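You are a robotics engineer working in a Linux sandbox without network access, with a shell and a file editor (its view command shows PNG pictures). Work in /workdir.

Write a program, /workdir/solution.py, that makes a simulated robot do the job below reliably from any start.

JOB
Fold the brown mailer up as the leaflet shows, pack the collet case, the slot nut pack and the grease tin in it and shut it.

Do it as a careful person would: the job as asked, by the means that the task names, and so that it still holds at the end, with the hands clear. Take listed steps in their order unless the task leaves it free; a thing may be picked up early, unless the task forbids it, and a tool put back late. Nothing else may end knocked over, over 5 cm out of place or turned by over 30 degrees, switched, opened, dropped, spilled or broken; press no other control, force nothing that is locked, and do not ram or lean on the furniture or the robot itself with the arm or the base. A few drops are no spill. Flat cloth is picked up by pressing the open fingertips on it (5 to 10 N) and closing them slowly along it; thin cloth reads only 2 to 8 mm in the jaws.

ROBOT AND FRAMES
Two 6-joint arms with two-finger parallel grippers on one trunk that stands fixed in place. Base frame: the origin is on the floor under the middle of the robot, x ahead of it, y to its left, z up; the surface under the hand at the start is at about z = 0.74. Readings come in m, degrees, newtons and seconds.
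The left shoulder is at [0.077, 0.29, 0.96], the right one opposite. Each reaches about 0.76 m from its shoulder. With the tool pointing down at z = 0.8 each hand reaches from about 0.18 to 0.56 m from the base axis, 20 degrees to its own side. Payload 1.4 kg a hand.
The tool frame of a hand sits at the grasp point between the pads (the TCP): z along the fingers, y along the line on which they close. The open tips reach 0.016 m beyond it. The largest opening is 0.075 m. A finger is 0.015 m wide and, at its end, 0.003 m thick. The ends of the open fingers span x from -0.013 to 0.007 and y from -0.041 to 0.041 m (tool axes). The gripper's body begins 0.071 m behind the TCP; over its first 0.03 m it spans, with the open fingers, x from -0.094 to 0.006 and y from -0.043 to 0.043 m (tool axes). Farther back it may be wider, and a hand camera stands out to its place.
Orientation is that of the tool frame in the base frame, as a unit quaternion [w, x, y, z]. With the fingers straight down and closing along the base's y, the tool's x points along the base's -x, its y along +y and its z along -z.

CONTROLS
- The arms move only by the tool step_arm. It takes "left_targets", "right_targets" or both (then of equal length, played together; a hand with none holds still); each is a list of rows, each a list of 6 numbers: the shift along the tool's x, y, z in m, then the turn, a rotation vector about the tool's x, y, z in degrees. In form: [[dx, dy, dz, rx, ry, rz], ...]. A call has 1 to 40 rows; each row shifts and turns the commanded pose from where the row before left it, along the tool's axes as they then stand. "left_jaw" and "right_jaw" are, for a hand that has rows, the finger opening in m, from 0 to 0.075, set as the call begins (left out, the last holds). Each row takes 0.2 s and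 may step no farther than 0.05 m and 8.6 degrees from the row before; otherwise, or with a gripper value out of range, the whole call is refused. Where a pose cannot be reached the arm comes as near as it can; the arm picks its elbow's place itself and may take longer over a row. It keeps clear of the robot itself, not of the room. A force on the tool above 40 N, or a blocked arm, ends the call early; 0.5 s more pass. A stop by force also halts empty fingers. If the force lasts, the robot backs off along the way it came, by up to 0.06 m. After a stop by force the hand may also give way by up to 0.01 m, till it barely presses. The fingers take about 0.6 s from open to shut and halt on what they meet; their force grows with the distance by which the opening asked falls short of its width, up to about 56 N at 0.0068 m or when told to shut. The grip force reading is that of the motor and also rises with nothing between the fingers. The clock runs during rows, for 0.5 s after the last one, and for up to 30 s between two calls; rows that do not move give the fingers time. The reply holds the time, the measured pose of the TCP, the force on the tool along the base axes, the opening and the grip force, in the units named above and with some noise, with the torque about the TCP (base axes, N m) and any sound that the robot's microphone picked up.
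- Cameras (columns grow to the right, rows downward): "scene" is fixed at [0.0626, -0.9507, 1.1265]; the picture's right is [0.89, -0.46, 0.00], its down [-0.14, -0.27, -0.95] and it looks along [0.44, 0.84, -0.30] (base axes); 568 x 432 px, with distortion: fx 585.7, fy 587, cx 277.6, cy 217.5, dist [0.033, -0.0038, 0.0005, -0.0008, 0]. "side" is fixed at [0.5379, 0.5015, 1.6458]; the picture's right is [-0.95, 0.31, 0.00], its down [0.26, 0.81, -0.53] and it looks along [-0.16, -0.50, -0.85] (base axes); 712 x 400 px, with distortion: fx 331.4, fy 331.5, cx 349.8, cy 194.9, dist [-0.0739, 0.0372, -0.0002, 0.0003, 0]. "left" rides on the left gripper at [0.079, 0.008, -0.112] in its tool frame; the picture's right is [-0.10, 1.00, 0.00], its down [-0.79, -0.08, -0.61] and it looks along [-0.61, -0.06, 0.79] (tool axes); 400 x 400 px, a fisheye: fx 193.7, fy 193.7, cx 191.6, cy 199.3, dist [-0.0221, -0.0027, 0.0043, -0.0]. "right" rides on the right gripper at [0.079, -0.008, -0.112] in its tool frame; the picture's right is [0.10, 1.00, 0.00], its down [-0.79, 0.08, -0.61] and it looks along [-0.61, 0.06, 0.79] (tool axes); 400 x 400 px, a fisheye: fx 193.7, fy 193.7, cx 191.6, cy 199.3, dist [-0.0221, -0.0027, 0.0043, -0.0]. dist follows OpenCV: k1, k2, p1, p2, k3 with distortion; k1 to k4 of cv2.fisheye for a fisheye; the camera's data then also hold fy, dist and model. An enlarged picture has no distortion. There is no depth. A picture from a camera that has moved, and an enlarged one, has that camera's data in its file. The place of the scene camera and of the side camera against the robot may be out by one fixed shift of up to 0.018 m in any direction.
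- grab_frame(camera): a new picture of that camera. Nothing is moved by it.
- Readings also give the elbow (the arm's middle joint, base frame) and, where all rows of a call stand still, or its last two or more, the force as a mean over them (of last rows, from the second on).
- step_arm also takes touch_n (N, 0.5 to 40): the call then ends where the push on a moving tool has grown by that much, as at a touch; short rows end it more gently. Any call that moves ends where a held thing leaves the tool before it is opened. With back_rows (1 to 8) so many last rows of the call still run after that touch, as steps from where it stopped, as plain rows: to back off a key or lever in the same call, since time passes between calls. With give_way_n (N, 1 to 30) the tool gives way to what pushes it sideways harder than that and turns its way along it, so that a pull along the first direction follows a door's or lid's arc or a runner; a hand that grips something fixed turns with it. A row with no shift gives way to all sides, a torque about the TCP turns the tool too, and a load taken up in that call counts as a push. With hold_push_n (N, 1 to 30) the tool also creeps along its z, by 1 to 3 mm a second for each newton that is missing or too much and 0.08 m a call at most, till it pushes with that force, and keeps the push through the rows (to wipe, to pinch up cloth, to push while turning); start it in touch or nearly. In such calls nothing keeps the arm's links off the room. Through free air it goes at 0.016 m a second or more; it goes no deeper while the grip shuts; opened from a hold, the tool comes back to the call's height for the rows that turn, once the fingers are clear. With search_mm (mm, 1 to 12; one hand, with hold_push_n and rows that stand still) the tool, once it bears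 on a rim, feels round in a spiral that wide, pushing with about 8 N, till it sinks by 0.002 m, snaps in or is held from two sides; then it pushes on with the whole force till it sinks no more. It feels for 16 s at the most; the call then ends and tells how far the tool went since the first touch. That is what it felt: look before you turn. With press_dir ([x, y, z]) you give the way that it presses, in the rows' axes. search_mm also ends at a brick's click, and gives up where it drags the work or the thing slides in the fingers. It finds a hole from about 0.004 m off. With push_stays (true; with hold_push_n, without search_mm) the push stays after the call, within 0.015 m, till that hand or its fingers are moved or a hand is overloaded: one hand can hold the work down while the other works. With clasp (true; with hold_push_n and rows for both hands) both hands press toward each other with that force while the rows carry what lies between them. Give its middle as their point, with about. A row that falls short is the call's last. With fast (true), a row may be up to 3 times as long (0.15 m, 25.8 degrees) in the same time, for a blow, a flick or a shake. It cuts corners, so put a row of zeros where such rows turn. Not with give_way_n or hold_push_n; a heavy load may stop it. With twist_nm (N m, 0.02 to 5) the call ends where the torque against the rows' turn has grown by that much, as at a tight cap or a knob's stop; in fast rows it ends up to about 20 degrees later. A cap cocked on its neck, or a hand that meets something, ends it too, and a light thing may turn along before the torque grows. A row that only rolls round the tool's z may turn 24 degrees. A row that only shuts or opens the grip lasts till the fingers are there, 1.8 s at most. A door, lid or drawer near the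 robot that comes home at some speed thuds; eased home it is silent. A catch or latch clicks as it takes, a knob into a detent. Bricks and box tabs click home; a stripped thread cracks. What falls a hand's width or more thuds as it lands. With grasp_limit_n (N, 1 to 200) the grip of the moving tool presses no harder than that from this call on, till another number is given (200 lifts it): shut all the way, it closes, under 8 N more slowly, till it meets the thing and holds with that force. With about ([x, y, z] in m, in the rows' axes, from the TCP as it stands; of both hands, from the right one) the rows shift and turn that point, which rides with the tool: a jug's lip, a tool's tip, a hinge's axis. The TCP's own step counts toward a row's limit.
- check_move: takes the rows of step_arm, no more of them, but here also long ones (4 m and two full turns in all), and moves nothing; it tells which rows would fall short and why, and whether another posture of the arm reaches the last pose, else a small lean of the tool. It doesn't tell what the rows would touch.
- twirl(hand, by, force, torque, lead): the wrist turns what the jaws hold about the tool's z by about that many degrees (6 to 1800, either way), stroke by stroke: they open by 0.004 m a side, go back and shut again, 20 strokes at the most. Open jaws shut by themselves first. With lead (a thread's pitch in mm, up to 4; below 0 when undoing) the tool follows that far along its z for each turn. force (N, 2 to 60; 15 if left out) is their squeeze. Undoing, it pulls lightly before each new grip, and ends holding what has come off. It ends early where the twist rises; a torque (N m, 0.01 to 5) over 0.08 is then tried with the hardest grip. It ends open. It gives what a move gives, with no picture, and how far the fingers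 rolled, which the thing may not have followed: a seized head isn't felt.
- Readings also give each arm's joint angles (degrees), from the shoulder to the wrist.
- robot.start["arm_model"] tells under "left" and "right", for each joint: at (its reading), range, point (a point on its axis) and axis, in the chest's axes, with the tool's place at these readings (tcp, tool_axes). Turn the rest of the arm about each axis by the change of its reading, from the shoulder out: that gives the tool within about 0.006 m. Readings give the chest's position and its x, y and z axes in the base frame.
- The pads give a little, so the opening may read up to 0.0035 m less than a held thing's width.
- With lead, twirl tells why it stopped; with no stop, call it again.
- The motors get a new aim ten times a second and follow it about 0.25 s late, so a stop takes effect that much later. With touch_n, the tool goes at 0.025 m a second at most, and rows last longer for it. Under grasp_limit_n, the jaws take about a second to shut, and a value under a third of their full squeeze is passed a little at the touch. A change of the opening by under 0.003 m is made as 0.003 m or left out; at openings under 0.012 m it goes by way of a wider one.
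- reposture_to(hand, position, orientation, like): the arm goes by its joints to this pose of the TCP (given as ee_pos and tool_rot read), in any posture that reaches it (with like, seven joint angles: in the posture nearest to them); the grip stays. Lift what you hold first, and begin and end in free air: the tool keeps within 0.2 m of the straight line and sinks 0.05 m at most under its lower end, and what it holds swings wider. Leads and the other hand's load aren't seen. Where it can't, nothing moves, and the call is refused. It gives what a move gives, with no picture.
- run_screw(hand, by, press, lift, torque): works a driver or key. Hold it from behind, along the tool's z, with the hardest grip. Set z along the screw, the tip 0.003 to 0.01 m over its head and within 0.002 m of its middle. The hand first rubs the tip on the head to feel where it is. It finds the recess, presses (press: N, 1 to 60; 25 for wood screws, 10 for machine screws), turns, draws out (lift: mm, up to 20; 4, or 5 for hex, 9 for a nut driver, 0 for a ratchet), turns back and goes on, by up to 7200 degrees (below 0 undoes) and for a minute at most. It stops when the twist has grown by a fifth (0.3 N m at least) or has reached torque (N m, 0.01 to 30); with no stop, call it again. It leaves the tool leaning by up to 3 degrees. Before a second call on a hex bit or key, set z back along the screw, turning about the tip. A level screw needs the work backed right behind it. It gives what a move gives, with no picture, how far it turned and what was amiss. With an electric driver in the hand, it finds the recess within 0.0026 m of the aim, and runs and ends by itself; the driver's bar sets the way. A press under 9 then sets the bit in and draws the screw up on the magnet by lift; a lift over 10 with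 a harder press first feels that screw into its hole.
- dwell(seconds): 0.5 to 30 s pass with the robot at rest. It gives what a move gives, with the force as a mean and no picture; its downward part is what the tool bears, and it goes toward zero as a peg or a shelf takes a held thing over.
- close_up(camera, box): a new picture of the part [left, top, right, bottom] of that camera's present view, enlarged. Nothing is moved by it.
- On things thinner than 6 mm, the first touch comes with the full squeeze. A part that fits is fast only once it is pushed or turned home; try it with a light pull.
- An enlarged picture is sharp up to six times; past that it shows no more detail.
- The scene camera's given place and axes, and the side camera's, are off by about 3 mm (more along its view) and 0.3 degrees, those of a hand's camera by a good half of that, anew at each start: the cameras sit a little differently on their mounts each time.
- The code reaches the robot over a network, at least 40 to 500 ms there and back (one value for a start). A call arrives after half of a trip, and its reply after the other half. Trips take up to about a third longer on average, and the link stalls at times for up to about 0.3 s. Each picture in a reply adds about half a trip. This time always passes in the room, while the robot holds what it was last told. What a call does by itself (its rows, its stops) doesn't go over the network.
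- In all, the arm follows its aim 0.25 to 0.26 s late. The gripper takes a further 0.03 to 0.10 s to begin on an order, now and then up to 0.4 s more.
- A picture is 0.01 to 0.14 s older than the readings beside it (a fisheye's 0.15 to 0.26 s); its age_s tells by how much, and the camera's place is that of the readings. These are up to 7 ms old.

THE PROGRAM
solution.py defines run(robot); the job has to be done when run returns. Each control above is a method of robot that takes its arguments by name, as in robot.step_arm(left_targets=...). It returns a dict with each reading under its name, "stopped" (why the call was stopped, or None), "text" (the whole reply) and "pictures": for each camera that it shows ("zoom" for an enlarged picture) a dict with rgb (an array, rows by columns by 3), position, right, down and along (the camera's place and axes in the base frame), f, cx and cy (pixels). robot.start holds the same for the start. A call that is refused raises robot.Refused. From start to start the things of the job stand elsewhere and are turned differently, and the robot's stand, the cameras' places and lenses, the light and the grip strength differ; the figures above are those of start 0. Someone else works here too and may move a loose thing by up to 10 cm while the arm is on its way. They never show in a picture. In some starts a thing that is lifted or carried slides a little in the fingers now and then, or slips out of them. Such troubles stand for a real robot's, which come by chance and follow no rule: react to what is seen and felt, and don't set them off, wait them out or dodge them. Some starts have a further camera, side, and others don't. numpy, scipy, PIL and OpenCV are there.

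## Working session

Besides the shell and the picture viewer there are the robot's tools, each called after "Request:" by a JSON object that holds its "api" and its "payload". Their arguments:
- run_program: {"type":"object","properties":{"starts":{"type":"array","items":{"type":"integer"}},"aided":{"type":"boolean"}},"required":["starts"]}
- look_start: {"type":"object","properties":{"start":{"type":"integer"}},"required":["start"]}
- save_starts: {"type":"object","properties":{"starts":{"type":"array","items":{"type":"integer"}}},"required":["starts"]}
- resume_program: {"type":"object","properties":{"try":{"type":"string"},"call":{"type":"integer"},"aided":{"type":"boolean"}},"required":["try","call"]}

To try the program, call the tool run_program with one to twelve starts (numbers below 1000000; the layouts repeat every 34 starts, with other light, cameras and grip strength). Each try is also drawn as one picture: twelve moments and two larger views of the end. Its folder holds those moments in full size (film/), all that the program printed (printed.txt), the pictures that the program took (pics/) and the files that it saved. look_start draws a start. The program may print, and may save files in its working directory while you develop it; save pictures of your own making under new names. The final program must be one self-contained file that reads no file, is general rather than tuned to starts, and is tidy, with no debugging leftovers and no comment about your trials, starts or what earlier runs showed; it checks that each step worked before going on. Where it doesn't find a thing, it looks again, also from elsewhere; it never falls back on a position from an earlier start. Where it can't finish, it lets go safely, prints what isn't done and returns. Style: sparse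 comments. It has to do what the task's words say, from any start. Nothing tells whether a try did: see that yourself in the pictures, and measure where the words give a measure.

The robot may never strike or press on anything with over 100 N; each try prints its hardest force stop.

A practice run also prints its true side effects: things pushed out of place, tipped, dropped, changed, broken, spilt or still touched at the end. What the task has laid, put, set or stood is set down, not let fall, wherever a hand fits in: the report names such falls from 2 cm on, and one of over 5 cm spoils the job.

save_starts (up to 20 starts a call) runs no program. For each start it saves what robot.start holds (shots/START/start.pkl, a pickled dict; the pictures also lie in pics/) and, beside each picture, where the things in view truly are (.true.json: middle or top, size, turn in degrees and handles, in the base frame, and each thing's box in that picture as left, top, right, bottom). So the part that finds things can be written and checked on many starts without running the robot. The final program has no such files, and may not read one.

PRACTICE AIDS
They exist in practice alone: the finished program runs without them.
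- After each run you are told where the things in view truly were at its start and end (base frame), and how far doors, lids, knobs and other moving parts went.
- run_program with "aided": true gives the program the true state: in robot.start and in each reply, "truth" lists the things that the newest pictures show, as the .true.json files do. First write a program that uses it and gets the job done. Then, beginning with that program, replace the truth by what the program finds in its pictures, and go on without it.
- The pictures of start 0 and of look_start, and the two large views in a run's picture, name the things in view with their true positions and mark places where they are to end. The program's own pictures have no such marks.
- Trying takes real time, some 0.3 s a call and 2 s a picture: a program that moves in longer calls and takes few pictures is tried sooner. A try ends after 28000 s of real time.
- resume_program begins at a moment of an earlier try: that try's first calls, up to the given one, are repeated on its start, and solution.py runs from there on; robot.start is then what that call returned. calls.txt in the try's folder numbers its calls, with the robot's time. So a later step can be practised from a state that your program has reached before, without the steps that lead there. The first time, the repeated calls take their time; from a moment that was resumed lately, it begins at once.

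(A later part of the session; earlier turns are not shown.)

Request:
{"api": "run_program", "payload": {"starts": [612,613,614,615,616,617,618,619,620,621,622,623], "aided": false}}

```text
start 612: the program ran to its end; ended at 1070 s after 913 calls; force stops 0; side effects: none; picture: runs/173_start612/film.png
truly, at the start (base frame, m): brown mailer middle [0.486, 0.077, 0.741], turned 42.0 degrees; collet case middle [0.41, -0.392, 0.75], turned -61.0 degrees; brown mailer inside top [0.484, 0.08, 0.743], turned 42.0 degrees; slot nut pack middle [0.381, -0.187, 0.751], turned 89.0 degrees; grease tin middle [0.581, 0.349, 0.749], turned -111.0 degrees; brown mailer lid middle [0.379, 0.195, 0.741], turned to -0.0 degrees (shut 90.0, open 0.0); brown mailer tuck flap middle [0.328, 0.251, 0.741], turned to -0.0 degrees (shut 90.0, open 0.0); brown mailer left lid wing middle [0.303, 0.128, 0.741], turned to 0.0 degrees (shut 90.0, open 0.0); brown mailer left inner wall middle [0.354, -0.043, 0.741], turned to 0.0 degrees (shut 90.0, open 0.0); brown mailer back wall middle [0.432, 0.137, 0.741], turned to -0.0 degrees (shut 90.0, open 0.0); brown mailer left back ear middle [0.349, 0.059, 0.741], turned to 0.0 degrees (shut 90.0, open 0.0); brown mailer left wall top middle [0.375, -0.024, 0.741], turned to 0.0 degrees (shut 90.0, open 0.0); brown mailer right lid wing middle [0.453, 0.264, 0.741], turned to 0.0 degrees (shut 90.0, open 0.0); brown mailer left outer wall middle [0.398, -0.004, 0.741], turned to -0.0 degrees (shut 90.0, open 0.0); brown mailer left front ear middle [0.456, -0.058, 0.741], turned to -0.0 degrees (shut 90.0, open 0.0); brown mailer right back ear middle [0.517, 0.212, 0.741], turned to 0.0 degrees (shut 90.0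, open 0.0)
truly, at the end (base frame, m): brown mailer middle [0.392, 0.04, 0.741], turned -89.0 degrees; collet case middle [0.389, -0.011, 0.753], turned 0.0 degrees; brown mailer inside top [0.396, 0.04, 0.743], turned -89.0 degrees; slot nut pack middle [0.388, 0.097, 0.754], turned -7.0 degrees; grease tin middle [0.38, 0.044, 0.752], turned -115.0 degrees; brown mailer left wall top middle [0.39, 0.13, 0.794], turned to 93.5 degrees (shut 90.0, open 0.0); brown mailer left front ear middle [0.359, 0.13, 0.767], turned to 89.5 degrees (shut 90.0, open 0.0); brown mailer left outer wall middle [0.39, 0.134, 0.768], turned to 89.5 degrees (shut 90.0, open 0.0); brown mailer left lid wing middle [0.39, 0.123, 0.773], turned to 88.7 degrees (shut 90.0, open 0.0); brown mailer left inner wall middle [0.39, 0.127, 0.768], turned to 85.8 degrees (shut 90.0, open 0.0); brown mailer left back ear middle [0.42, 0.131, 0.766], turned to 89.5 degrees (shut 90.0, open 0.0); brown mailer right wall top middle [0.395, -0.05, 0.794], turned to 93.5 degrees (shut 90.0, open 0.0); leaflet middle [0.606, -0.426, 0.873], turned -98.0 degrees; brown mailer right front ear middle [0.364, -0.051, 0.767], turned to 89.5 degrees (shut 90.0, open 0.0); brown mailer right outer wall middle [0.395, -0.053, 0.768], turned to 89.5 degrees (shut 90.0, open 0.0); brown mailer right inner wall middle [0.394, -0.046, 0.768], turned to 85.8 degrees (shut 90.0, open 0.0)
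truly, parts that move: brown mailer lid turns from 90 (shut) to 0 (open) degrees: -0 at the start, -1.7 to 91.1 on the way, 91.1 at the end; brown mailer tuck flap turns from 90 (shut) to 0 (open) degrees: -0 at the start, -0 to 137.5 on the way, 88.4 at the end; brown mailer left lid wing turns from 90 (shut) to 0 (open) degrees: 0 at the start, -7.3 to 88.9 on the way, 88.7 at the end; brown mailer left inner wall turns from 90 (shut) to 0 (open) degrees: 0 at the start, 0 to 98.9 on the way, 85.8 at the end; brown mailer back wall turns from 90 (shut) to 0 (open) degrees: -0 at the start, -0 to 91.5 on the way, 91.4 at the end; brown mailer left back ear turns from 90 (shut) to 0 (open) degrees: 0 at the start, -4.1 to 131.6 on the way, 89.5 at the end; brown mailer left wall top turns from 90 (shut) to 0 (open) degrees: 0 at the start, -0.1 to 98.7 on the way, 93.5 at the end; brown mailer right lid wing turns from 90 (shut) to 0 (open) degrees: 0 at the start, 0 to 90.9 on the way, 88.7 at the end
The mailer is folded, packed and shut.

start 613: the program ran to its end; ended at 1177 s after 963 calls; force stops 1, the hardest at 40 N; side effects: none; picture: runs/173_start613/film.png
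truly, at the start (base frame, m): brown mailer middle [0.347, -0.02, 0.741], turned -66.0 degrees; collet case middle [0.295, -0.468, 0.75], turned 141.0 degrees; brown mailer inside top [0.351, -0.019, 0.743], turned -66.0 degrees; slot nut pack middle [0.256, -0.348, 0.751], turned 100.0 degrees; grease tin middle [0.246, 0.261, 0.749], turned -39.0 degrees; brown mailer front wall middle [0.274, -0.053, 0.741], turned to 0.0 degrees (shut 90.0, open 0.0); brown mailer left front ear middle [0.229, 0.051, 0.741], turned to -0.0 degrees (shut 90.0, open 0.0); brown mailer left outer wall middle [0.298, 0.089, 0.741], turned to -0.0 degrees (shut 90.0, open 0.0); brown mailer left wall top middle [0.286, 0.117, 0.741], turned to 0.0 degrees (shut 90.0, open 0.0); brown mailer left inner wall middle [0.274, 0.143, 0.741], turned to 0.0 degrees (shut 90.0, open 0.0); brown mailer back wall middle [0.421, 0.012, 0.741], turned to -0.0 degrees (shut 90.0, open 0.0); brown mailer left back ear middle [0.373, 0.115, 0.741], turned to 0.0 degrees (shut 90.0, open 0.0); brown mailer right front ear middle [0.321, -0.156, 0.741], turned to -0.0 degrees (shut 90.0, open 0.0); brown mailer right outer wall middle [0.396, -0.13, 0.741], turned to -0.0 degrees (shut 90.0, open 0.0); brown mailer right wall top middle [0.408, -0.157, 0.741], turned to 0.0 degrees (shut 90.0, open 0.0); brown mailer right back ear middle [0.465, -0.092, 0.741], turned to 0.0 degrees (shut 90.0, open 0.0)
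truly, at the end (base frame, m): brown mailer middle [0.407, 0.031, 0.741], turned -88.0 degrees; collet case middle [0.398, -0.023, 0.753], turned -179.0 degrees; brown mailer inside top [0.411, 0.031, 0.743], turned -88.0 degrees; slot nut pack middle [0.397, 0.075, 0.754], turned -178.0 degrees; brown mailer left wall top middle [0.404, 0.121, 0.794], turned to 93.5 degrees (shut 90.0, open 0.0); leaflet middle [0.465, -0.536, 0.873], turned -90.0 degrees; brown mailer left front ear middle [0.373, 0.12, 0.767], turned to 89.5 degrees (shut 90.0, open 0.0); brown mailer left outer wall middle [0.404, 0.124, 0.768], turned to 89.5 degrees (shut 90.0, open 0.0); brown mailer left lid wing middle [0.404, 0.113, 0.773], turned to 88.7 degrees (shut 90.0, open 0.0); brown mailer left inner wall middle [0.404, 0.117, 0.768], turned to 85.8 degrees (shut 90.0, open 0.0); brown mailer left back ear middle [0.434, 0.122, 0.766], turned to 89.5 degrees (shut 90.0, open 0.0); brown mailer right wall top middle [0.409, -0.059, 0.794], turned to 93.8 degrees (shut 90.0, open 0.0); brown mailer right front ear middle [0.379, -0.06, 0.767], turned to 89.5 degrees (shut 90.0, open 0.0); brown mailer right outer wall middle [0.41, -0.063, 0.768], turned to 89.5 degrees (shut 90.0, open 0.0); brown mailer right inner wall middle [0.409, -0.056, 0.768], turned to 85.5 degrees (shut 90.0, open 0.0); brown mailer right lid wing middle [0.409, -0.052, 0.773], turned to 88.7 degrees (shut 90.0, open 0.0)
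truly, parts that move: brown mailer front wall turns from 90 (shut) to 0 (open) degrees: 0 at the start, 0 to 139.6 on the way, 89 at the end; brown mailer left front ear turns from 90 (shut) to 0 (open) degrees: -0 at the start, -5.5 to 149.9 on the way, 89.5 at the end; brown mailer left outer wall turns from 90 (shut) to 0 (open) degrees: -0 at the start, -2.5 to 90.7 on the way, 89.5 at the end; brown mailer left wall top turns from 90 (shut) to 0 (open) degrees: 0 at the start, -0.4 to 98.7 on the way, 93.5 at the end; brown mailer left inner wall turns from 90 (shut) to 0 (open) degrees: 0 at the start, -0.3 to 109.7 on the way, 85.8 at the end; brown mailer back wall turns from 90 (shut) to 0 (open) degrees: -0 at the start, -0 to 91.5 on the way, 91.4 at the end; brown mailer left back ear turns from 90 (shut) to 0 (open) degrees: 0 at the start, -3.6 to 134 on the way, 89.5 at the end; brown mailer right front ear turns from 90 (shut) to 0 (open) degrees: -0 at the start, -10.2 to 143 on the way, 89.5 at the end
raising the front wall: stopped in row 2 (right hand): the force on the tool passed its limit at 40 N (the readings are from after the stop); the commanded pose is now the measured one
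The mailer is folded, packed and shut.

start 614: the program ran to its end; ended at 1162 s after 869 calls; force stops 1, the hardest at 40 N; side effects: none; picture: runs/173_start614/film.png
truly, at the start (base frame, m): brown mailer middle [0.283, -0.072, 0.741], turned -112.0 degrees; collet case middle [0.224, -0.449, 0.75], turned -112.0 degrees; brown mailer inside top [0.287, -0.074, 0.743], turned -112.0 degrees; slot nut pack middle [0.312, -0.319, 0.751], turned -54.0 degrees; grease tin middle [0.291, 0.329, 0.749], turned 121.0 degrees; brown mailer left outer wall middle [0.328, 0.039, 0.741], turned to -0.0 degrees (shut 90.0, open 0.0); brown mailer left front ear middle [0.252, 0.063, 0.741], turned to -0.0 degrees (shut 90.0, open 0.0); brown mailer front wall middle [0.209, -0.042, 0.741], turned to 0.0 degrees (shut 90.0, open 0.0); brown mailer right inner wall middle [0.217, -0.238, 0.741], turned to 0.0 degrees (shut 90.0, open 0.0); brown mailer right back ear middle [0.315, -0.207, 0.741], turned to 0.0 degrees (shut 90.0, open 0.0); brown mailer right wall top middle [0.227, -0.211, 0.741], turned to 0.0 degrees (shut 90.0, open 0.0); brown mailer left wall top middle [0.339, 0.067, 0.741], turned to 0.0 degrees (shut 90.0, open 0.0); brown mailer right outer wall middle [0.239, -0.184, 0.741], turned to -0.0 degrees (shut 90.0, open 0.0); brown mailer left inner wall middle [0.35, 0.094, 0.741], turned to 0.0 degrees (shut 90.0, open 0.0); brown mailer left back ear middle [0.399, 0.004, 0.741], turned to 0.0 degrees (shut 90.0, open 0.0); brown mailer back wall middle [0.358, -0.102, 0.741], turned to -0.0 degrees (shut 90.0, open 0.0)
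truly, at the end (base frame, m): brown mailer middle [0.41, 0.043, 0.741], turned -88.0 degrees; collet case middle [0.407, -0.007, 0.753], turned -175.0 degrees; brown mailer inside top [0.414, 0.043, 0.743], turned -88.0 degrees; slot nut pack middle [0.408, 0.101, 0.754], turned -8.0 degrees; grease tin middle [0.395, 0.047, 0.752], turned 11.0 degrees; brown mailer left wall top middle [0.407, 0.133, 0.794], turned to 93.5 degrees (shut 90.0, open 0.0); leaflet middle [0.5, -0.502, 0.873], turned -87.0 degrees; brown mailer left outer wall middle [0.407, 0.137, 0.768], turned to 89.5 degrees (shut 90.0, open 0.0); brown mailer left lid wing middle [0.408, 0.126, 0.773], turned to 88.7 degrees (shut 90.0, open 0.0); brown mailer left inner wall middle [0.407, 0.13, 0.768], turned to 85.7 degrees (shut 90.0, open 0.0); brown mailer left back ear middle [0.437, 0.134, 0.766], turned to 89.5 degrees (shut 90.0, open 0.0); brown mailer right wall top middle [0.413, -0.047, 0.794], turned to 93.5 degrees (shut 90.0, open 0.0); brown mailer right outer wall middle [0.413, -0.05, 0.768], turned to 89.5 degrees (shut 90.0, open 0.0); brown mailer lid middle [0.411, 0.043, 0.792], turned to 91.1 degrees (shut 90.0, open 0.0); brown mailer front wall middle [0.356, 0.041, 0.768], turned to 89.0 degrees (shut 90.0, open 0.0); brown mailer tuck flap middle [0.359, 0.042, 0.767], turned to 88.4 degrees (shut 90.0, open 0.0)
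truly, parts that move: brown mailer left outer wall turns from 90 (shut) to 0 (open) degrees: -0 at the start, -4.2 to 90.7 on the way, 89.5 at the end; brown mailer left front ear turns from 90 (shut) to 0 (open) degrees: -0 at the start, -4.4 to 147.4 on the way, 89.5 at the end; brown mailer front wall turns from 90 (shut) to 0 (open) degrees: 0 at the start, 0 to 139.5 on the way, 89 at the end; brown mailer right inner wall turns from 90 (shut) to 0 (open) degrees: 0 at the start, 0 to 111 on the way, 85.8 at the end; brown mailer right back ear turns from 90 (shut) to 0 (open) degrees: 0 at the start, -1.2 to 133.6 on the way, 89.5 at the end; brown mailer right wall top turns from 90 (shut) to 0 (open) degrees: 0 at the start, 0 to 95 on the way, 93.5 at the end; brown mailer left wall top turns from 90 (shut) to 0 (open) degrees: 0 at the start, -0.5 to 98.8 on the way, 93.5 at the end; brown mailer right outer wall turns from 90 (shut) to 0 (open) degrees: -0 at the start, -0.2 to 90.5 on the way, 89.5 at the end
raising the front wall: stopped in row 1 (right hand): the force on the tool passed its limit at 40 N (the readings are from after the stop); the commanded pose is now the measured one
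The mailer is folded, packed and shut.

start 615: the program ran to its end; ended at 933 s after 808 calls; force stops 0; side effects: none; picture: runs/173_start615/film.png
truly, at the start (base frame, m): brown mailer middle [0.487, -0.063, 0.741], turned -45.0 degrees; collet case middle [0.449, -0.235, 0.75], turned 55.0 degrees; brown mailer inside top [0.49, -0.06, 0.743], turned -45.0 degrees; slot nut pack middle [0.445, -0.448, 0.751], turned 28.0 degrees; grease tin middle [0.465, 0.199, 0.749], turned -141.0 degrees; brown mailer left inner wall middle [0.361, 0.063, 0.741], turned to 0.0 degrees (shut 90.0, open 0.0); brown mailer left wall top middle [0.381, 0.043, 0.741], turned to 0.0 degrees (shut 90.0, open 0.0); brown mailer left outer wall middle [0.402, 0.022, 0.741], turned to -0.0 degrees (shut 90.0, open 0.0); brown mailer left front ear middle [0.351, -0.039, 0.741], turned to -0.0 degrees (shut 90.0, open 0.0); brown mailer front wall middle [0.43, -0.12, 0.741], turned to 0.0 degrees (shut 90.0, open 0.0); brown mailer left back ear middle [0.463, 0.073, 0.741], turned to 0.0 degrees (shut 90.0, open 0.0); brown mailer right front ear middle [0.511, -0.2, 0.741], turned to -0.0 degrees (shut 90.0, open 0.0); brown mailer left lid wing middle [0.529, 0.122, 0.741], turned to 0.0 degrees (shut 90.0, open 0.0); brown mailer back wall middle [0.544, -0.006, 0.741], turned to -0.0 degrees (shut 90.0, open 0.0); brown mailer right outer wall middle [0.572, -0.148, 0.741], turned to -0.0 degrees (shut 90.0, open 0.0); brown mailer right wall top middle [0.593, -0.169, 0.741], turned to 0.0 degrees (shut 90.0, open 0.0)
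truly, at the end (base frame, m): brown mailer middle [0.395, 0.029, 0.741], turned -87.0 degrees; collet case middle [0.397, -0.025, 0.753], turned 5.0 degrees; brown mailer inside top [0.399, 0.029, 0.743], turned -87.0 degrees; slot nut pack middle [0.389, 0.08, 0.754], turned -5.0 degrees; grease tin middle [0.385, 0.029, 0.752], turned -139.0 degrees; brown mailer left wall top middle [0.39, 0.119, 0.794], turned to 93.6 degrees (shut 90.0, open 0.0); brown mailer left front ear middle [0.359, 0.117, 0.767], turned to 89.5 degrees (shut 90.0, open 0.0); brown mailer left outer wall middle [0.39, 0.122, 0.768], turned to 89.5 degrees (shut 90.0, open 0.0); brown mailer left lid wing middle [0.391, 0.111, 0.773], turned to 88.7 degrees (shut 90.0, open 0.0); brown mailer left inner wall middle [0.39, 0.115, 0.768], turned to 85.7 degrees (shut 90.0, open 0.0); brown mailer left back ear middle [0.42, 0.12, 0.766], turned to 89.5 degrees (shut 90.0, open 0.0); brown mailer right wall top middle [0.401, -0.061, 0.794], turned to 93.5 degrees (shut 90.0, open 0.0); brown mailer right front ear middle [0.37, -0.063, 0.767], turned to 89.5 degrees (shut 90.0, open 0.0); brown mailer right outer wall middle [0.401, -0.065, 0.768], turned to 89.5 degrees (shut 90.0, open 0.0); brown mailer right inner wall middle [0.401, -0.058, 0.768], turned to 85.8 degrees (shut 90.0, open 0.0); brown mailer right lid wing middle [0.401, -0.054, 0.773], turned to 88.7 degrees (shut 90.0, open 0.0)
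truly, parts that move: brown mailer left inner wall turns from 90 (shut) to 0 (open) degrees: 0 at the start, -0.2 to 98.9 on the way, 85.7 at the end; brown mailer left wall top turns from 90 (shut) to 0 (open) degrees: 0 at the start, -0.2 to 98.7 on the way, 93.6 at the end; brown mailer left outer wall turns from 90 (shut) to 0 (open) degrees: -0 at the start, -5.1 to 90.7 on the way, 89.5 at the end; brown mailer left front ear turns from 90 (shut) to 0 (open) degrees: -0 at the start, -5.6 to 143.9 on the way, 89.5 at the end; brown mailer front wall turns from 90 (shut) to 0 (open) degrees: 0 at the start, 0 to 139.4 on the way, 89.1 at the end; brown mailer left back ear turns from 90 (shut) to 0 (open) degrees: 0 at the start, -3.8 to 132.3 on the way, 89.5 at the end; brown mailer right front ear turns from 90 (shut) to 0 (open) degrees: -0 at the start, -9.9 to 142 on the way, 89.5 at the end; brown mailer left lid wing turns from 90 (shut) to 0 (open) degrees: 0 at the start, -6.9 to 90.9 on the way, 88.7 at the end
The mailer is folded, packed and shut.

start 616: the program ran to its end; ended at 1114 s after 1017 calls; force stops 0; side effects: none; picture: runs/173_start616/film.png
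truly, at the start (base frame, m): brown mailer middle [0.405, 0.03, 0.741], turned 28.0 degrees; collet case middle [0.373, -0.226, 0.75], turned 2.0 degrees; brown mailer inside top [0.403, 0.033, 0.743], turned 28.0 degrees; slot nut pack middle [0.225, -0.219, 0.751], turned 157.0 degrees; grease tin middle [0.267, 0.38, 0.749], turned -174.0 degrees; brown mailer left front ear middle [0.342, -0.093, 0.741], turned to -0.0 degrees (shut 90.0, open 0.0); brown mailer back wall middle [0.367, 0.101, 0.741], turned to -0.0 degrees (shut 90.0, open 0.0); brown mailer lid middle [0.33, 0.17, 0.741], turned to -0.0 degrees (shut 90.0, open 0.0); brown mailer left wall top middle [0.272, -0.041, 0.741], turned to 0.0 degrees (shut 90.0, open 0.0); brown mailer left outer wall middle [0.299, -0.027, 0.741], turned to -0.0 degrees (shut 90.0, open 0.0); brown mailer left lid wing middle [0.24, 0.124, 0.741], turned to 0.0 degrees (shut 90.0, open 0.0); brown mailer left back ear middle [0.267, 0.046, 0.741], turned to 0.0 degrees (shut 90.0, open 0.0); brown mailer left inner wall middle [0.246, -0.054, 0.741], turned to 0.0 degrees (shut 90.0, open 0.0); brown mailer tuck flap middle [0.294, 0.237, 0.741], turned to -0.0 degrees (shut 90.0, open 0.0); brown mailer front wall middle [0.442, -0.041, 0.741], turned to 0.0 degrees (shut 90.0, open 0.0); brown mailer right lid wing middle [0.419, 0.219, 0.741], turned to 0.0 degrees (shut 90.0, open 0.0)
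truly, at the end (base frame, m): brown mailer middle [0.409, 0.041, 0.741], turned -90.0 degrees; collet case middle [0.403, -0.011, 0.753], turned -176.0 degrees; brown mailer inside top [0.413, 0.041, 0.743], turned -90.0 degrees; slot nut pack middle [0.405, 0.095, 0.754], turned 171.0 degrees; grease tin middle [0.394, 0.044, 0.752], turned 91.0 degrees; brown mailer left wall top middle [0.41, 0.131, 0.794], turned to 93.5 degrees (shut 90.0, open 0.0); leaflet middle [0.505, -0.482, 0.873], turned -90.0 degrees; brown mailer left front ear middle [0.379, 0.131, 0.767], turned to 89.5 degrees (shut 90.0, open 0.0); brown mailer left outer wall middle [0.41, 0.134, 0.768], turned to 89.5 degrees (shut 90.0, open 0.0); brown mailer left lid wing middle [0.41, 0.123, 0.773], turned to 88.7 degrees (shut 90.0, open 0.0); brown mailer left inner wall middle [0.41, 0.127, 0.768], turned to 85.8 degrees (shut 90.0, open 0.0); brown mailer left back ear middle [0.44, 0.131, 0.766], turned to 89.5 degrees (shut 90.0, open 0.0); brown mailer lid middle [0.41, 0.041, 0.792], turned to 91.1 degrees (shut 90.0, open 0.0); brown mailer right wall top middle [0.409, -0.05, 0.794], turned to 93.4 degrees (shut 90.0, open 0.0); brown mailer front wall middle [0.355, 0.041, 0.768], turned to 89.1 degrees (shut 90.0, open 0.0); brown mailer tuck flap middle [0.358, 0.041, 0.767], turned to 88.4 degrees (shut 90.0, open 0.0)
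truly, parts that move: brown mailer left front ear turns from 90 (shut) to 0 (open) degrees: -0 at the start, -4.5 to 145.6 on the way, 89.5 at the end; brown mailer back wall turns from 90 (shut) to 0 (open) degrees: -0 at the start, -0 to 91.5 on the way, 91.4 at the end; brown mailer lid turns from 90 (shut) to 0 (open) degrees: -0 at the start, -1.5 to 91.1 on the way, 91.1 at the end; brown mailer left wall top turns from 90 (shut) to 0 (open) degrees: 0 at the start, -0.6 to 98.8 on the way, 93.5 at the end; brown mailer left outer wall turns from 90 (shut) to 0 (open) degrees: -0 at the start, -3.4 to 90.5 on the way, 89.5 at the end; brown mailer left lid wing turns from 90 (shut) to 0 (open) degrees: 0 at the start, -5.9 to 91.3 on the way, 88.7 at the end; brown mailer left back ear turns from 90 (shut) to 0 (open) degrees: 0 at the start, -4.4 to 134 on the way, 89.5 at the end; brown mailer left inner wall turns from 90 (shut) to 0 (open) degrees: 0 at the start, -0.4 to 110.6 on the way, 85.8 at the end
bringing the mailer into place: a finger slips off the edge
picking up the grease tin: stopped in row 5 (left hand): the held thing left the tool; the commanded pose is now the measured one
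The mailer is folded, packed and shut.

start 617: the program ran to its end; ended at 1007 s after 874 calls; force stops 0; side effects: none; picture: runs/173_start617/film.png
truly, at the start (base frame, m): brown mailer middle [0.312, 0.102, 0.741], turned -85.0 degrees; collet case middle [0.511, -0.063, 0.75], turned 64.0 degrees; brown mailer inside top [0.316, 0.103, 0.743], turned -85.0 degrees; slot nut pack middle [0.349, -0.186, 0.751], turned -162.0 degrees; grease tin middle [0.267, 0.401, 0.749], turned 10.0 degrees; brown mailer left outer wall middle [0.302, 0.222, 0.741], turned to -0.0 degrees (shut 90.0, open 0.0); brown mailer right front ear middle [0.243, -0.018, 0.741], turned to -0.0 degrees (shut 90.0, open 0.0); brown mailer left back ear middle [0.381, 0.222, 0.741], turned to 0.0 degrees (shut 90.0, open 0.0); brown mailer left wall top middle [0.299, 0.251, 0.741], turned to 0.0 degrees (shut 90.0, open 0.0); brown mailer right wall top middle [0.325, -0.047, 0.741], turned to 0.0 degrees (shut 90.0, open 0.0); brown mailer right outer wall middle [0.322, -0.017, 0.741], turned to -0.0 degrees (shut 90.0, open 0.0); brown mailer right inner wall middle [0.327, -0.076, 0.741], turned to 0.0 degrees (shut 90.0, open 0.0); brown mailer left inner wall middle [0.297, 0.281, 0.741], turned to 0.0 degrees (shut 90.0, open 0.0); brown mailer back wall middle [0.392, 0.109, 0.741], turned to -0.0 degrees (shut 90.0, open 0.0); brown mailer left front ear middle [0.223, 0.208, 0.741], turned to -0.0 degrees (shut 90.0, open 0.0); brown mailer left lid wing middle [0.463, 0.217, 0.741], turned to 0.0 degrees (shut 90.0, open 0.0)
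truly, at the end (base frame, m): brown mailer middle [0.408, 0.029, 0.741], turned -91.0 degrees; collet case middle [0.405, -0.025, 0.753], turned 2.0 degrees; brown mailer inside top [0.412, 0.029, 0.743], turned -91.0 degrees; slot nut pack middle [0.405, 0.082, 0.754], turned 171.0 degrees; grease tin middle [0.4, 0.032, 0.752], turned 53.0 degrees; leaflet middle [0.552, -0.366, 0.873], turned -93.0 degrees; brown mailer left wall top middle [0.409, 0.119, 0.794], turned to 93.4 degrees (shut 90.0, open 0.0); brown mailer left front ear middle [0.379, 0.12, 0.767], turned to 89.5 degrees (shut 90.0, open 0.0); brown mailer left outer wall middle [0.41, 0.123, 0.768], turned to 89.5 degrees (shut 90.0, open 0.0); brown mailer left lid wing middle [0.409, 0.112, 0.773], turned to 88.7 degrees (shut 90.0, open 0.0); brown mailer left inner wall middle [0.409, 0.116, 0.768], turned to 85.8 degrees (shut 90.0, open 0.0); brown mailer left back ear middle [0.439, 0.119, 0.766], turned to 89.5 degrees (shut 90.0, open 0.0); brown mailer right wall top middle [0.406, -0.061, 0.794], turned to 93.4 degrees (shut 90.0, open 0.0); brown mailer right front ear middle [0.375, -0.06, 0.767], turned to 89.5 degrees (shut 90.0, open 0.0); brown mailer right outer wall middle [0.406, -0.064, 0.768], turned to 89.5 degrees (shut 90.0, open 0.0); brown mailer right inner wall middle [0.406, -0.057, 0.768], turned to 85.9 degrees (shut 90.0, open 0.0)
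truly, parts that move: brown mailer left outer wall turns from 90 (shut) to 0 (open) degrees: -0 at the start, -3.2 to 90.7 on the way, 89.5 at the end; brown mailer right front ear turns from 90 (shut) to 0 (open) degrees: -0 at the start, -10.1 to 142 on the way, 89.5 at the end; brown mailer left back ear turns from 90 (shut) to 0 (open) degrees: 0 at the start, -4.4 to 133.6 on the way, 89.5 at the end; brown mailer left wall top turns from 90 (shut) to 0 (open) degrees: 0 at the start, -0.5 to 98.5 on the way, 93.4 at the end; brown mailer right wall top turns from 90 (shut) to 0 (open) degrees: 0 at the start, -0.6 to 94.9 on the way, 93.4 at the end; brown mailer right outer wall turns from 90 (shut) to 0 (open) degrees: -0 at the start, -0.2 to 90.5 on the way, 89.5 at the end; brown mailer right inner wall turns from 90 (shut) to 0 (open) degrees: 0 at the start, -0.5 to 109.6 on the way, 85.9 at the end; brown mailer left inner wall turns from 90 (shut) to 0 (open) degrees: 0 at the start, -0.4 to 109.8 on the way, 85.8 at the end
picking up the grease tin: it has moved
The mailer is folded, packed and shut.

start 618: the program ran to its end; ended at 1116 s after 800 calls; force stops 0; side effects: none; picture: runs/173_start618/film.png
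truly, at the start (base frame, m): brown mailer middle [0.261, -0.083, 0.741], turned -70.0 degrees; collet case middle [0.414, -0.29, 0.75], turned -52.0 degrees; brown mailer inside top [0.265, -0.081, 0.743], turned -70.0 degrees; slot nut pack middle [0.319, -0.429, 0.751], turned -125.0 degrees; grease tin middle [0.32, 0.252, 0.749], turned -158.0 degrees; brown mailer left back ear middle [0.296, 0.051, 0.741], turned to 0.0 degrees (shut 90.0, open 0.0); brown mailer left outer wall middle [0.22, 0.03, 0.741], turned to -0.0 degrees (shut 90.0, open 0.0); brown mailer back wall middle [0.337, -0.055, 0.741], turned to -0.0 degrees (shut 90.0, open 0.0); brown mailer left wall top middle [0.209, 0.058, 0.741], turned to 0.0 degrees (shut 90.0, open 0.0); brown mailer right inner wall middle [0.322, -0.251, 0.741], turned to 0.0 degrees (shut 90.0, open 0.0); brown mailer left inner wall middle [0.199, 0.086, 0.741], turned to 0.0 degrees (shut 90.0, open 0.0); brown mailer right wall top middle [0.312, -0.224, 0.741], turned to 0.0 degrees (shut 90.0, open 0.0); brown mailer left lid wing middle [0.377, 0.067, 0.741], turned to 0.0 degrees (shut 90.0, open 0.0); brown mailer left front ear middle [0.147, -0.003, 0.741], turned to -0.0 degrees (shut 90.0, open 0.0); brown mailer right front ear middle [0.225, -0.216, 0.741], turned to -0.0 degrees (shut 90.0, open 0.0); brown mailer lid middle [0.411, -0.028, 0.741], turned to -0.0 degrees (shut 90.0, open 0.0)
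truly, at the end (base frame, m): brown mailer middle [0.398, 0.025, 0.741], turned -93.0 degrees; collet case middle [0.391, -0.025, 0.753], turned 0.0 degrees; brown mailer inside top [0.402, 0.025, 0.743], turned -93.0 degrees; slot nut pack middle [0.395, 0.068, 0.754], turned 178.0 degrees; brown mailer left wall top middle [0.402, 0.115, 0.794], turned to 93.5 degrees (shut 90.0, open 0.0); brown mailer left outer wall middle [0.402, 0.119, 0.768], turned to 89.5 degrees (shut 90.0, open 0.0); brown mailer left lid wing middle [0.402, 0.108, 0.773], turned to 88.7 degrees (shut 90.0, open 0.0); brown mailer left inner wall middle [0.402, 0.112, 0.768], turned to 85.7 degrees (shut 90.0, open 0.0); brown mailer left back ear middle [0.432, 0.114, 0.766], turned to 89.5 degrees (shut 90.0, open 0.0); brown mailer right wall top middle [0.394, -0.065, 0.794], turned to 93.3 degrees (shut 90.0, open 0.0); door lever middle [0.556, 0.561, 1.021], turned to -0.0 degrees (shut 0.0, open 40.0); brown mailer right front ear middle [0.363, -0.063, 0.767], turned to 89.5 degrees (shut 90.0, open 0.0); brown mailer right outer wall middle [0.394, -0.068, 0.768], turned to 89.5 degrees (shut 90.0, open 0.0); leaflet middle [0.526, -0.573, 0.873], turned -87.0 degrees; brown mailer right inner wall middle [0.394, -0.061, 0.768], turned to 85.9 degrees (shut 90.0, open 0.0); brown mailer right lid wing middle [0.395, -0.057, 0.773], turned to 88.7 degrees (shut 90.0, open 0.0)
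truly, parts that move: brown mailer left back ear turns from 90 (shut) to 0 (open) degrees: 0 at the start, -4.6 to 132.7 on the way, 89.5 at the end; brown mailer left outer wall turns from 90 (shut) to 0 (open) degrees: -0 at the start, -3.1 to 90.6 on the way, 89.5 at the end; brown mailer back wall turns from 90 (shut) to 0 (open) degrees: -0 at the start, -0 to 91.5 on the way, 91.4 at the end; brown mailer left wall top turns from 90 (shut) to 0 (open) degrees: 0 at the start, 0 to 98.5 on the way, 93.5 at the end; brown mailer right inner wall turns from 90 (shut) to 0 (open) degrees: 0 at the start, 0 to 109.5 on the way, 85.9 at the end; brown mailer left inner wall turns from 90 (shut) to 0 (open) degrees: 0 at the start, 0 to 109.6 on the way, 85.7 at the end; brown mailer right wall top turns from 90 (shut) to 0 (open) degrees: 0 at the start, 0 to 94.7 on the way, 93.3 at the end; brown mailer left lid wing turns from 90 (shut) to 0 (open) degrees: 0 at the start, -5.6 to 91.2 on the way, 88.7 at the end
The mailer is folded, packed and shut.

start 619: the program ran to its end; ended at 983 s after 902 calls; force stops 0; side effects: none; picture: runs/173_start619/film.png
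truly, at the start (base frame, m): brown mailer middle [0.259, 0.145, 0.741], turned -93.0 degrees; collet case middle [0.298, -0.142, 0.75], turned 0.0 degrees; brown mailer inside top [0.263, 0.145, 0.743], turned -93.0 degrees; slot nut pack middle [0.473, -0.068, 0.751], turned -118.0 degrees; grease tin middle [0.419, 0.348, 0.749], turned -87.0 degrees; brown mailer right wall top middle [0.251, -0.004, 0.741], turned to 0.0 degrees (shut 90.0, open 0.0); brown mailer right inner wall middle [0.25, -0.034, 0.741], turned to 0.0 degrees (shut 90.0, open 0.0); brown mailer right outer wall middle [0.253, 0.025, 0.741], turned to -0.0 degrees (shut 90.0, open 0.0); brown mailer left back ear middle [0.344, 0.254, 0.741], turned to 0.0 degrees (shut 90.0, open 0.0); brown mailer right back ear middle [0.332, 0.028, 0.741], turned to 0.0 degrees (shut 90.0, open 0.0); brown mailer left wall top middle [0.267, 0.295, 0.741], turned to 0.0 degrees (shut 90.0, open 0.0); brown mailer left outer wall middle [0.265, 0.265, 0.741], turned to -0.0 degrees (shut 90.0, open 0.0); brown mailer left inner wall middle [0.268, 0.324, 0.741], turned to 0.0 degrees (shut 90.0, open 0.0); brown mailer left lid wing middle [0.425, 0.238, 0.741], turned to 0.0 degrees (shut 90.0, open 0.0); brown mailer right front ear middle [0.174, 0.036, 0.741], turned to -0.0 degrees (shut 90.0, open 0.0); brown mailer back wall middle [0.34, 0.141, 0.741], turned to -0.0 degrees (shut 90.0, open 0.0)
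truly, at the end (base frame, m): brown mailer middle [0.41, 0.021, 0.741], turned -91.0 degrees; collet case middle [0.406, -0.033, 0.753], turned 180.0 degrees; brown mailer inside top [0.414, 0.02, 0.743], turned -91.0 degrees; slot nut pack middle [0.41, 0.074, 0.754], turned 174.0 degrees; grease tin middle [0.396, 0.024, 0.752], turned -81.0 degrees; brown mailer left wall top middle [0.412, 0.111, 0.794], turned to 93.5 degrees (shut 90.0, open 0.0); leaflet middle [0.546, -0.435, 0.873], turned -90.0 degrees; brown mailer left outer wall middle [0.412, 0.114, 0.768], turned to 89.5 degrees (shut 90.0, open 0.0); brown mailer left lid wing middle [0.412, 0.103, 0.773], turned to 88.7 degrees (shut 90.0, open 0.0); brown mailer left inner wall middle [0.412, 0.107, 0.768], turned to 85.8 degrees (shut 90.0, open 0.0); brown mailer left back ear middle [0.442, 0.11, 0.766], turned to 89.5 degrees (shut 90.0, open 0.0); brown mailer right wall top middle [0.408, -0.07, 0.794], turned to 93.6 degrees (shut 90.0, open 0.0); brown mailer right outer wall middle [0.408, -0.073, 0.768], turned to 89.5 degrees (shut 90.0, open 0.0); brown mailer right inner wall middle [0.408, -0.066, 0.768], turned to 85.7 degrees (shut 90.0, open 0.0); brown mailer right lid wing middle [0.409, -0.062, 0.773], turned to 88.7 degrees (shut 90.0, open 0.0); brown mailer lid middle [0.41, 0.021, 0.792], turned to 91.1 degrees (shut 90.0, open 0.0)
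truly, parts that move: brown mailer right wall top turns from 90 (shut) to 0 (open) degrees: 0 at the start, 0 to 95 on the way, 93.6 at the end; brown mailer right inner wall turns from 90 (shut) to 0 (open) degrees: 0 at the start, 0 to 109.1 on the way, 85.7 at the end; brown mailer right outer wall turns from 90 (shut) to 0 (open) degrees: -0 at the start, -0.2 to 90.5 on the way, 89.5 at the end; brown mailer left back ear turns from 90 (shut) to 0 (open) degrees: 0 at the start, -4.9 to 138.7 on the way, 89.5 at the end; brown mailer right back ear turns from 90 (shut) to 0 (open) degrees: 0 at the start, -4.9 to 136.4 on the way, 89.5 at the end; brown mailer left wall top turns from 90 (shut) to 0 (open) degrees: 0 at the start, 0 to 98.7 on the way, 93.5 at the end; brown mailer left outer wall turns from 90 (shut) to 0 (open) degrees: -0 at the start, -0.9 to 90.6 on the way, 89.5 at the end; brown mailer left inner wall turns from 90 (shut) to 0 (open) degrees: 0 at the start, 0 to 107.3 on the way, 85.8 at the end
picking up the grease tin: it has moved
The mailer is folded, packed and shut.

start 620: the program ran to its end; ended at 1439 s after 1232 calls; force stops 1, the hardest at 40 N; side effects: none; picture: runs/173_start620/film.png
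truly, at the start (base frame, m): brown mailer middle [0.318, 0.165, 0.741], turned 171.0 degrees; collet case middle [0.482, 0.022, 0.75], turned -100.0 degrees; brown mailer inside top [0.318, 0.161, 0.743], turned 171.0 degrees; slot nut pack middle [0.362, -0.258, 0.751], turned 118.0 degrees; grease tin middle [0.405, 0.39, 0.749], turned -63.0 degrees; brown mailer front wall middle [0.33, 0.244, 0.741], turned to 0.0 degrees (shut 90.0, open 0.0); brown mailer right front ear middle [0.218, 0.261, 0.741], turned to -0.0 degrees (shut 90.0, open 0.0); brown mailer tuck flap middle [0.282, -0.067, 0.741], turned to -0.0 degrees (shut 90.0, open 0.0); brown mailer lid middle [0.294, 0.007, 0.741], turned to -0.0 degrees (shut 90.0, open 0.0); brown mailer right lid wing middle [0.194, 0.022, 0.741], turned to 0.0 degrees (shut 90.0, open 0.0); brown mailer right outer wall middle [0.2, 0.183, 0.741], turned to -0.0 degrees (shut 90.0, open 0.0); brown mailer left front ear middle [0.442, 0.226, 0.741], turned to -0.0 degrees (shut 90.0, open 0.0); brown mailer left lid wing middle [0.394, -0.009, 0.741], turned to 0.0 degrees (shut 90.0, open 0.0); brown mailer back wall middle [0.306, 0.085, 0.741], turned to -0.0 degrees (shut 90.0, open 0.0); brown mailer right wall top middle [0.17, 0.188, 0.741], turned to -0.0 degrees (shut 90.0, open 0.0); brown mailer right inner wall middle [0.141, 0.192, 0.741], turned to -0.0 degrees (shut 90.0, open 0.0)
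truly, at the end (base frame, m): brown mailer middle [0.396, 0.044, 0.741], turned -92.0 degrees; collet case middle [0.389, -0.008, 0.753], turned 177.0 degrees; brown mailer inside top [0.4, 0.044, 0.743], turned -92.0 degrees; slot nut pack middle [0.393, 0.097, 0.754], turned 172.0 degrees; grease tin middle [0.381, 0.047, 0.752], turned -66.0 degrees; leaflet middle [0.512, -0.39, 0.873], turned -92.0 degrees; brown mailer left wall top middle [0.399, 0.134, 0.794], turned to 93.4 degrees (shut 90.0, open 0.0); brown mailer left front ear middle [0.368, 0.136, 0.767], turned to 89.5 degrees (shut 90.0, open 0.0); brown mailer left outer wall middle [0.399, 0.138, 0.768], turned to 89.5 degrees (shut 90.0, open 0.0); brown mailer left lid wing middle [0.399, 0.127, 0.773], turned to 88.8 degrees (shut 90.0, open 0.0); brown mailer left inner wall middle [0.399, 0.131, 0.768], turned to 85.9 degrees (shut 90.0, open 0.0); brown mailer left back ear middle [0.429, 0.133, 0.766], turned to 89.5 degrees (shut 90.0, open 0.0); brown mailer right wall top middle [0.392, -0.046, 0.794], turned to 93.4 degrees (shut 90.0, open 0.0); brown mailer front wall middle [0.341, 0.046, 0.768], turned to 89.1 degrees (shut 90.0, open 0.0); brown mailer lid middle [0.396, 0.044, 0.792], turned to 91.1 degrees (shut 90.0, open 0.0); brown mailer tuck flap middle [0.344, 0.046, 0.767], turned to 88.4 degrees (shut 90.0, open 0.0)
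truly, parts that move: brown mailer front wall turns from 90 (shut) to 0 (open) degrees: 0 at the start, 0 to 139.4 on the way, 89.1 at the end; brown mailer right front ear turns from 90 (shut) to 0 (open) degrees: -0 at the start, -9.8 to 141.5 on the way, 89.5 at the end; brown mailer tuck flap turns from 90 (shut) to 0 (open) degrees: -0 at the start, -0 to 141.1 on the way, 88.4 at the end; brown mailer lid turns from 90 (shut) to 0 (open) degrees: -0 at the start, -1.5 to 91.1 on the way, 91.1 at the end; brown mailer right lid wing turns from 90 (shut) to 0 (open) degrees: 0 at the start, 0 to 90.9 on the way, 88.7 at the end; brown mailer right outer wall turns from 90 (shut) to 0 (open) degrees: -0 at the start, -0.2 to 90.5 on the way, 89.5 at the end; brown mailer left front ear turns from 90 (shut) to 0 (open) degrees: -0 at the start, -4.9 to 149.3 on the way, 89.5 at the end; brown mailer left lid wing turns from 90 (shut) to 0 (open) degrees: 0 at the start, -6.8 to 90.2 on the way, 88.8 at the end
raising the front wall: stopped in row 1 (right hand): the force on the tool passed its limit at 40 N (the readings are from after the stop); the commanded pose is now the measured one
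The mailer is folded, packed and shut.

start 621: the program ran to its end; ended at 984 s after 781 calls; force stops 0; side effects: none; picture: runs/173_start621/film.png
truly, at the start (base frame, m): brown mailer middle [0.358, 0.008, 0.741], turned -91.0 degrees; collet case middle [0.331, -0.247, 0.75], turned 106.0 degrees; brown mailer inside top [0.362, 0.008, 0.743], turned -91.0 degrees; slot nut pack middle [0.457, -0.354, 0.751], turned -76.0 degrees; grease tin middle [0.347, 0.286, 0.749], turned -118.0 degrees; brown mailer right inner wall middle [0.354, -0.171, 0.741], turned to 0.0 degrees (shut 90.0, open 0.0); brown mailer right wall top middle [0.354, -0.142, 0.741], turned to 0.0 degrees (shut 90.0, open 0.0); brown mailer right outer wall middle [0.355, -0.112, 0.741], turned to -0.0 degrees (shut 90.0, open 0.0); brown mailer right front ear middle [0.276, -0.104, 0.741], turned to -0.0 degrees (shut 90.0, open 0.0); brown mailer right back ear middle [0.434, -0.107, 0.741], turned to 0.0 degrees (shut 90.0, open 0.0); brown mailer left front ear middle [0.281, 0.123, 0.741], turned to -0.0 degrees (shut 90.0, open 0.0); brown mailer front wall middle [0.278, 0.01, 0.741], turned to 0.0 degrees (shut 90.0, open 0.0); brown mailer left outer wall middle [0.361, 0.128, 0.741], turned to -0.0 degrees (shut 90.0, open 0.0); brown mailer left wall top middle [0.361, 0.158, 0.741], turned to 0.0 degrees (shut 90.0, open 0.0); brown mailer left inner wall middle [0.362, 0.187, 0.741], turned to 0.0 degrees (shut 90.0, open 0.0); brown mailer right lid wing middle [0.516, -0.097, 0.741], turned to 0.0 degrees (shut 90.0, open 0.0)
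truly, at the end (base frame, m): brown mailer middle [0.403, 0.03, 0.741], turned -87.0 degrees; collet case middle [0.404, -0.02, 0.753], turned -175.0 degrees; brown mailer inside top [0.407, 0.031, 0.743], turned -87.0 degrees; slot nut pack middle [0.396, 0.086, 0.754], turned -3.0 degrees; grease tin middle [0.393, 0.033, 0.752], turned -109.0 degrees; brown mailer left wall top middle [0.398, 0.12, 0.794], turned to 93.6 degrees (shut 90.0, open 0.0); brown mailer left front ear middle [0.367, 0.118, 0.767], turned to 89.5 degrees (shut 90.0, open 0.0); brown mailer left outer wall middle [0.397, 0.124, 0.768], turned to 89.5 degrees (shut 90.0, open 0.0); brown mailer left lid wing middle [0.398, 0.113, 0.773], turned to 88.7 degrees (shut 90.0, open 0.0); brown mailer left inner wall middle [0.398, 0.117, 0.768], turned to 85.6 degrees (shut 90.0, open 0.0); brown mailer left back ear middle [0.427, 0.122, 0.766], turned to 89.5 degrees (shut 90.0, open 0.0); brown mailer right wall top middle [0.408, -0.06, 0.794], turned to 93.6 degrees (shut 90.0, open 0.0); brown mailer right front ear middle [0.378, -0.062, 0.767], turned to 89.5 degrees (shut 90.0, open 0.0); brown mailer right outer wall middle [0.409, -0.063, 0.768], turned to 89.5 degrees (shut 90.0, open 0.0); brown mailer right inner wall middle [0.408, -0.056, 0.768], turned to 85.7 degrees (shut 90.0, open 0.0); brown mailer right lid wing middle [0.408, -0.052, 0.773], turned to 88.7 degrees (shut 90.0, open 0.0)
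truly, parts that move: brown mailer right inner wall turns from 90 (shut) to 0 (open) degrees: 0 at the start, -0.2 to 109 on the way, 85.7 at the end; brown mailer right wall top turns from 90 (shut) to 0 (open) degrees: 0 at the start, -0.2 to 95 on the way, 93.6 at the end; brown mailer right outer wall turns from 90 (shut) to 0 (open) degrees: -0 at the start, -0.1 to 90.5 on the way, 89.5 at the end; brown mailer right front ear turns from 90 (shut) to 0 (open) degrees: -0 at the start, -9.5 to 143.1 on the way, 89.5 at the end; brown mailer right back ear turns from 90 (shut) to 0 (open) degrees: 0 at the start, -1 to 132.9 on the way, 89.5 at the end; brown mailer left front ear turns from 90 (shut) to 0 (open) degrees: -0 at the start, -5.8 to 144.3 on the way, 89.5 at the end; brown mailer front wall turns from 90 (shut) to 0 (open) degrees: 0 at the start, 0 to 139.3 on the way, 89.1 at the end; brown mailer left outer wall turns from 90 (shut) to 0 (open) degrees: -0 at the start, -5 to 90.7 on the way, 89.5 at the end
The mailer is folded, packed and shut.

start 622: the program ran to its end; ended at 925 s after 849 calls; force stops 0; side effects: none; picture: runs/173_start622/film.png
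truly, at the start (base frame, m): brown mailer middle [0.462, 0.123, 0.741], turned 64.0 degrees; collet case middle [0.33, -0.218, 0.75], turned -178.0 degrees; brown mailer inside top [0.458, 0.125, 0.743], turned 64.0 degrees; slot nut pack middle [0.427, -0.277, 0.751], turned 33.0 degrees; grease tin middle [0.36, 0.404, 0.749], turned 18.0 degrees; brown mailer lid middle [0.318, 0.192, 0.741], turned to -0.0 degrees (shut 90.0, open 0.0); brown mailer back wall middle [0.389, 0.158, 0.741], turned to -0.0 degrees (shut 90.0, open 0.0); brown mailer right lid wing middle [0.361, 0.284, 0.741], turned to 0.0 degrees (shut 90.0, open 0.0); brown mailer left inner wall middle [0.384, -0.038, 0.741], turned to 0.0 degrees (shut 90.0, open 0.0); brown mailer tuck flap middle [0.25, 0.225, 0.741], turned to -0.0 degrees (shut 90.0, open 0.0); brown mailer right back ear middle [0.44, 0.26, 0.741], turned to 0.0 degrees (shut 90.0, open 0.0); brown mailer left wall top middle [0.396, -0.012, 0.741], turned to 0.0 degrees (shut 90.0, open 0.0); brown mailer left lid wing middle [0.273, 0.102, 0.741], turned to 0.0 degrees (shut 90.0, open 0.0); brown mailer left outer wall middle [0.409, 0.015, 0.741], turned to -0.0 degrees (shut 90.0, open 0.0); brown mailer left back ear middle [0.341, 0.055, 0.741], turned to 0.0 degrees (shut 90.0, open 0.0); brown mailer right outer wall middle [0.514, 0.231, 0.741], turned to -0.0 degrees (shut 90.0, open 0.0)
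truly, at the end (base frame, m): brown mailer middle [0.399, 0.029, 0.741], turned -86.0 degrees; collet case middle [0.402, -0.025, 0.753], turned -178.0 degrees; brown mailer inside top [0.403, 0.029, 0.743], turned -86.0 degrees; slot nut pack middle [0.39, 0.082, 0.754], turned -3.0 degrees; brown mailer left wall top middle [0.393, 0.119, 0.794], turned to 93.3 degrees (shut 90.0, open 0.0); brown mailer left front ear middle [0.362, 0.116, 0.767], turned to 89.5 degrees (shut 90.0, open 0.0); brown mailer left outer wall middle [0.392, 0.122, 0.768], turned to 89.5 degrees (shut 90.0, open 0.0); brown mailer left lid wing middle [0.393, 0.111, 0.773], turned to 88.7 degrees (shut 90.0, open 0.0); brown mailer left inner wall middle [0.393, 0.115, 0.768], turned to 85.9 degrees (shut 90.0, open 0.0); brown mailer left back ear middle [0.422, 0.12, 0.766], turned to 89.5 degrees (shut 90.0, open 0.0); leaflet middle [0.589, -0.381, 0.873], turned -91.0 degrees; brown mailer right wall top middle [0.405, -0.062, 0.794], turned to 93.6 degrees (shut 90.0, open 0.0); brown mailer right front ear middle [0.374, -0.064, 0.767], turned to 89.5 degrees (shut 90.0, open 0.0); brown mailer right outer wall middle [0.405, -0.065, 0.768], turned to 89.5 degrees (shut 90.0, open 0.0); brown mailer right inner wall middle [0.405, -0.058, 0.768], turned to 85.7 degrees (shut 90.0, open 0.0); brown mailer lid middle [0.399, 0.029, 0.792], turned to 91.2 degrees (shut 90.0, open 0.0)
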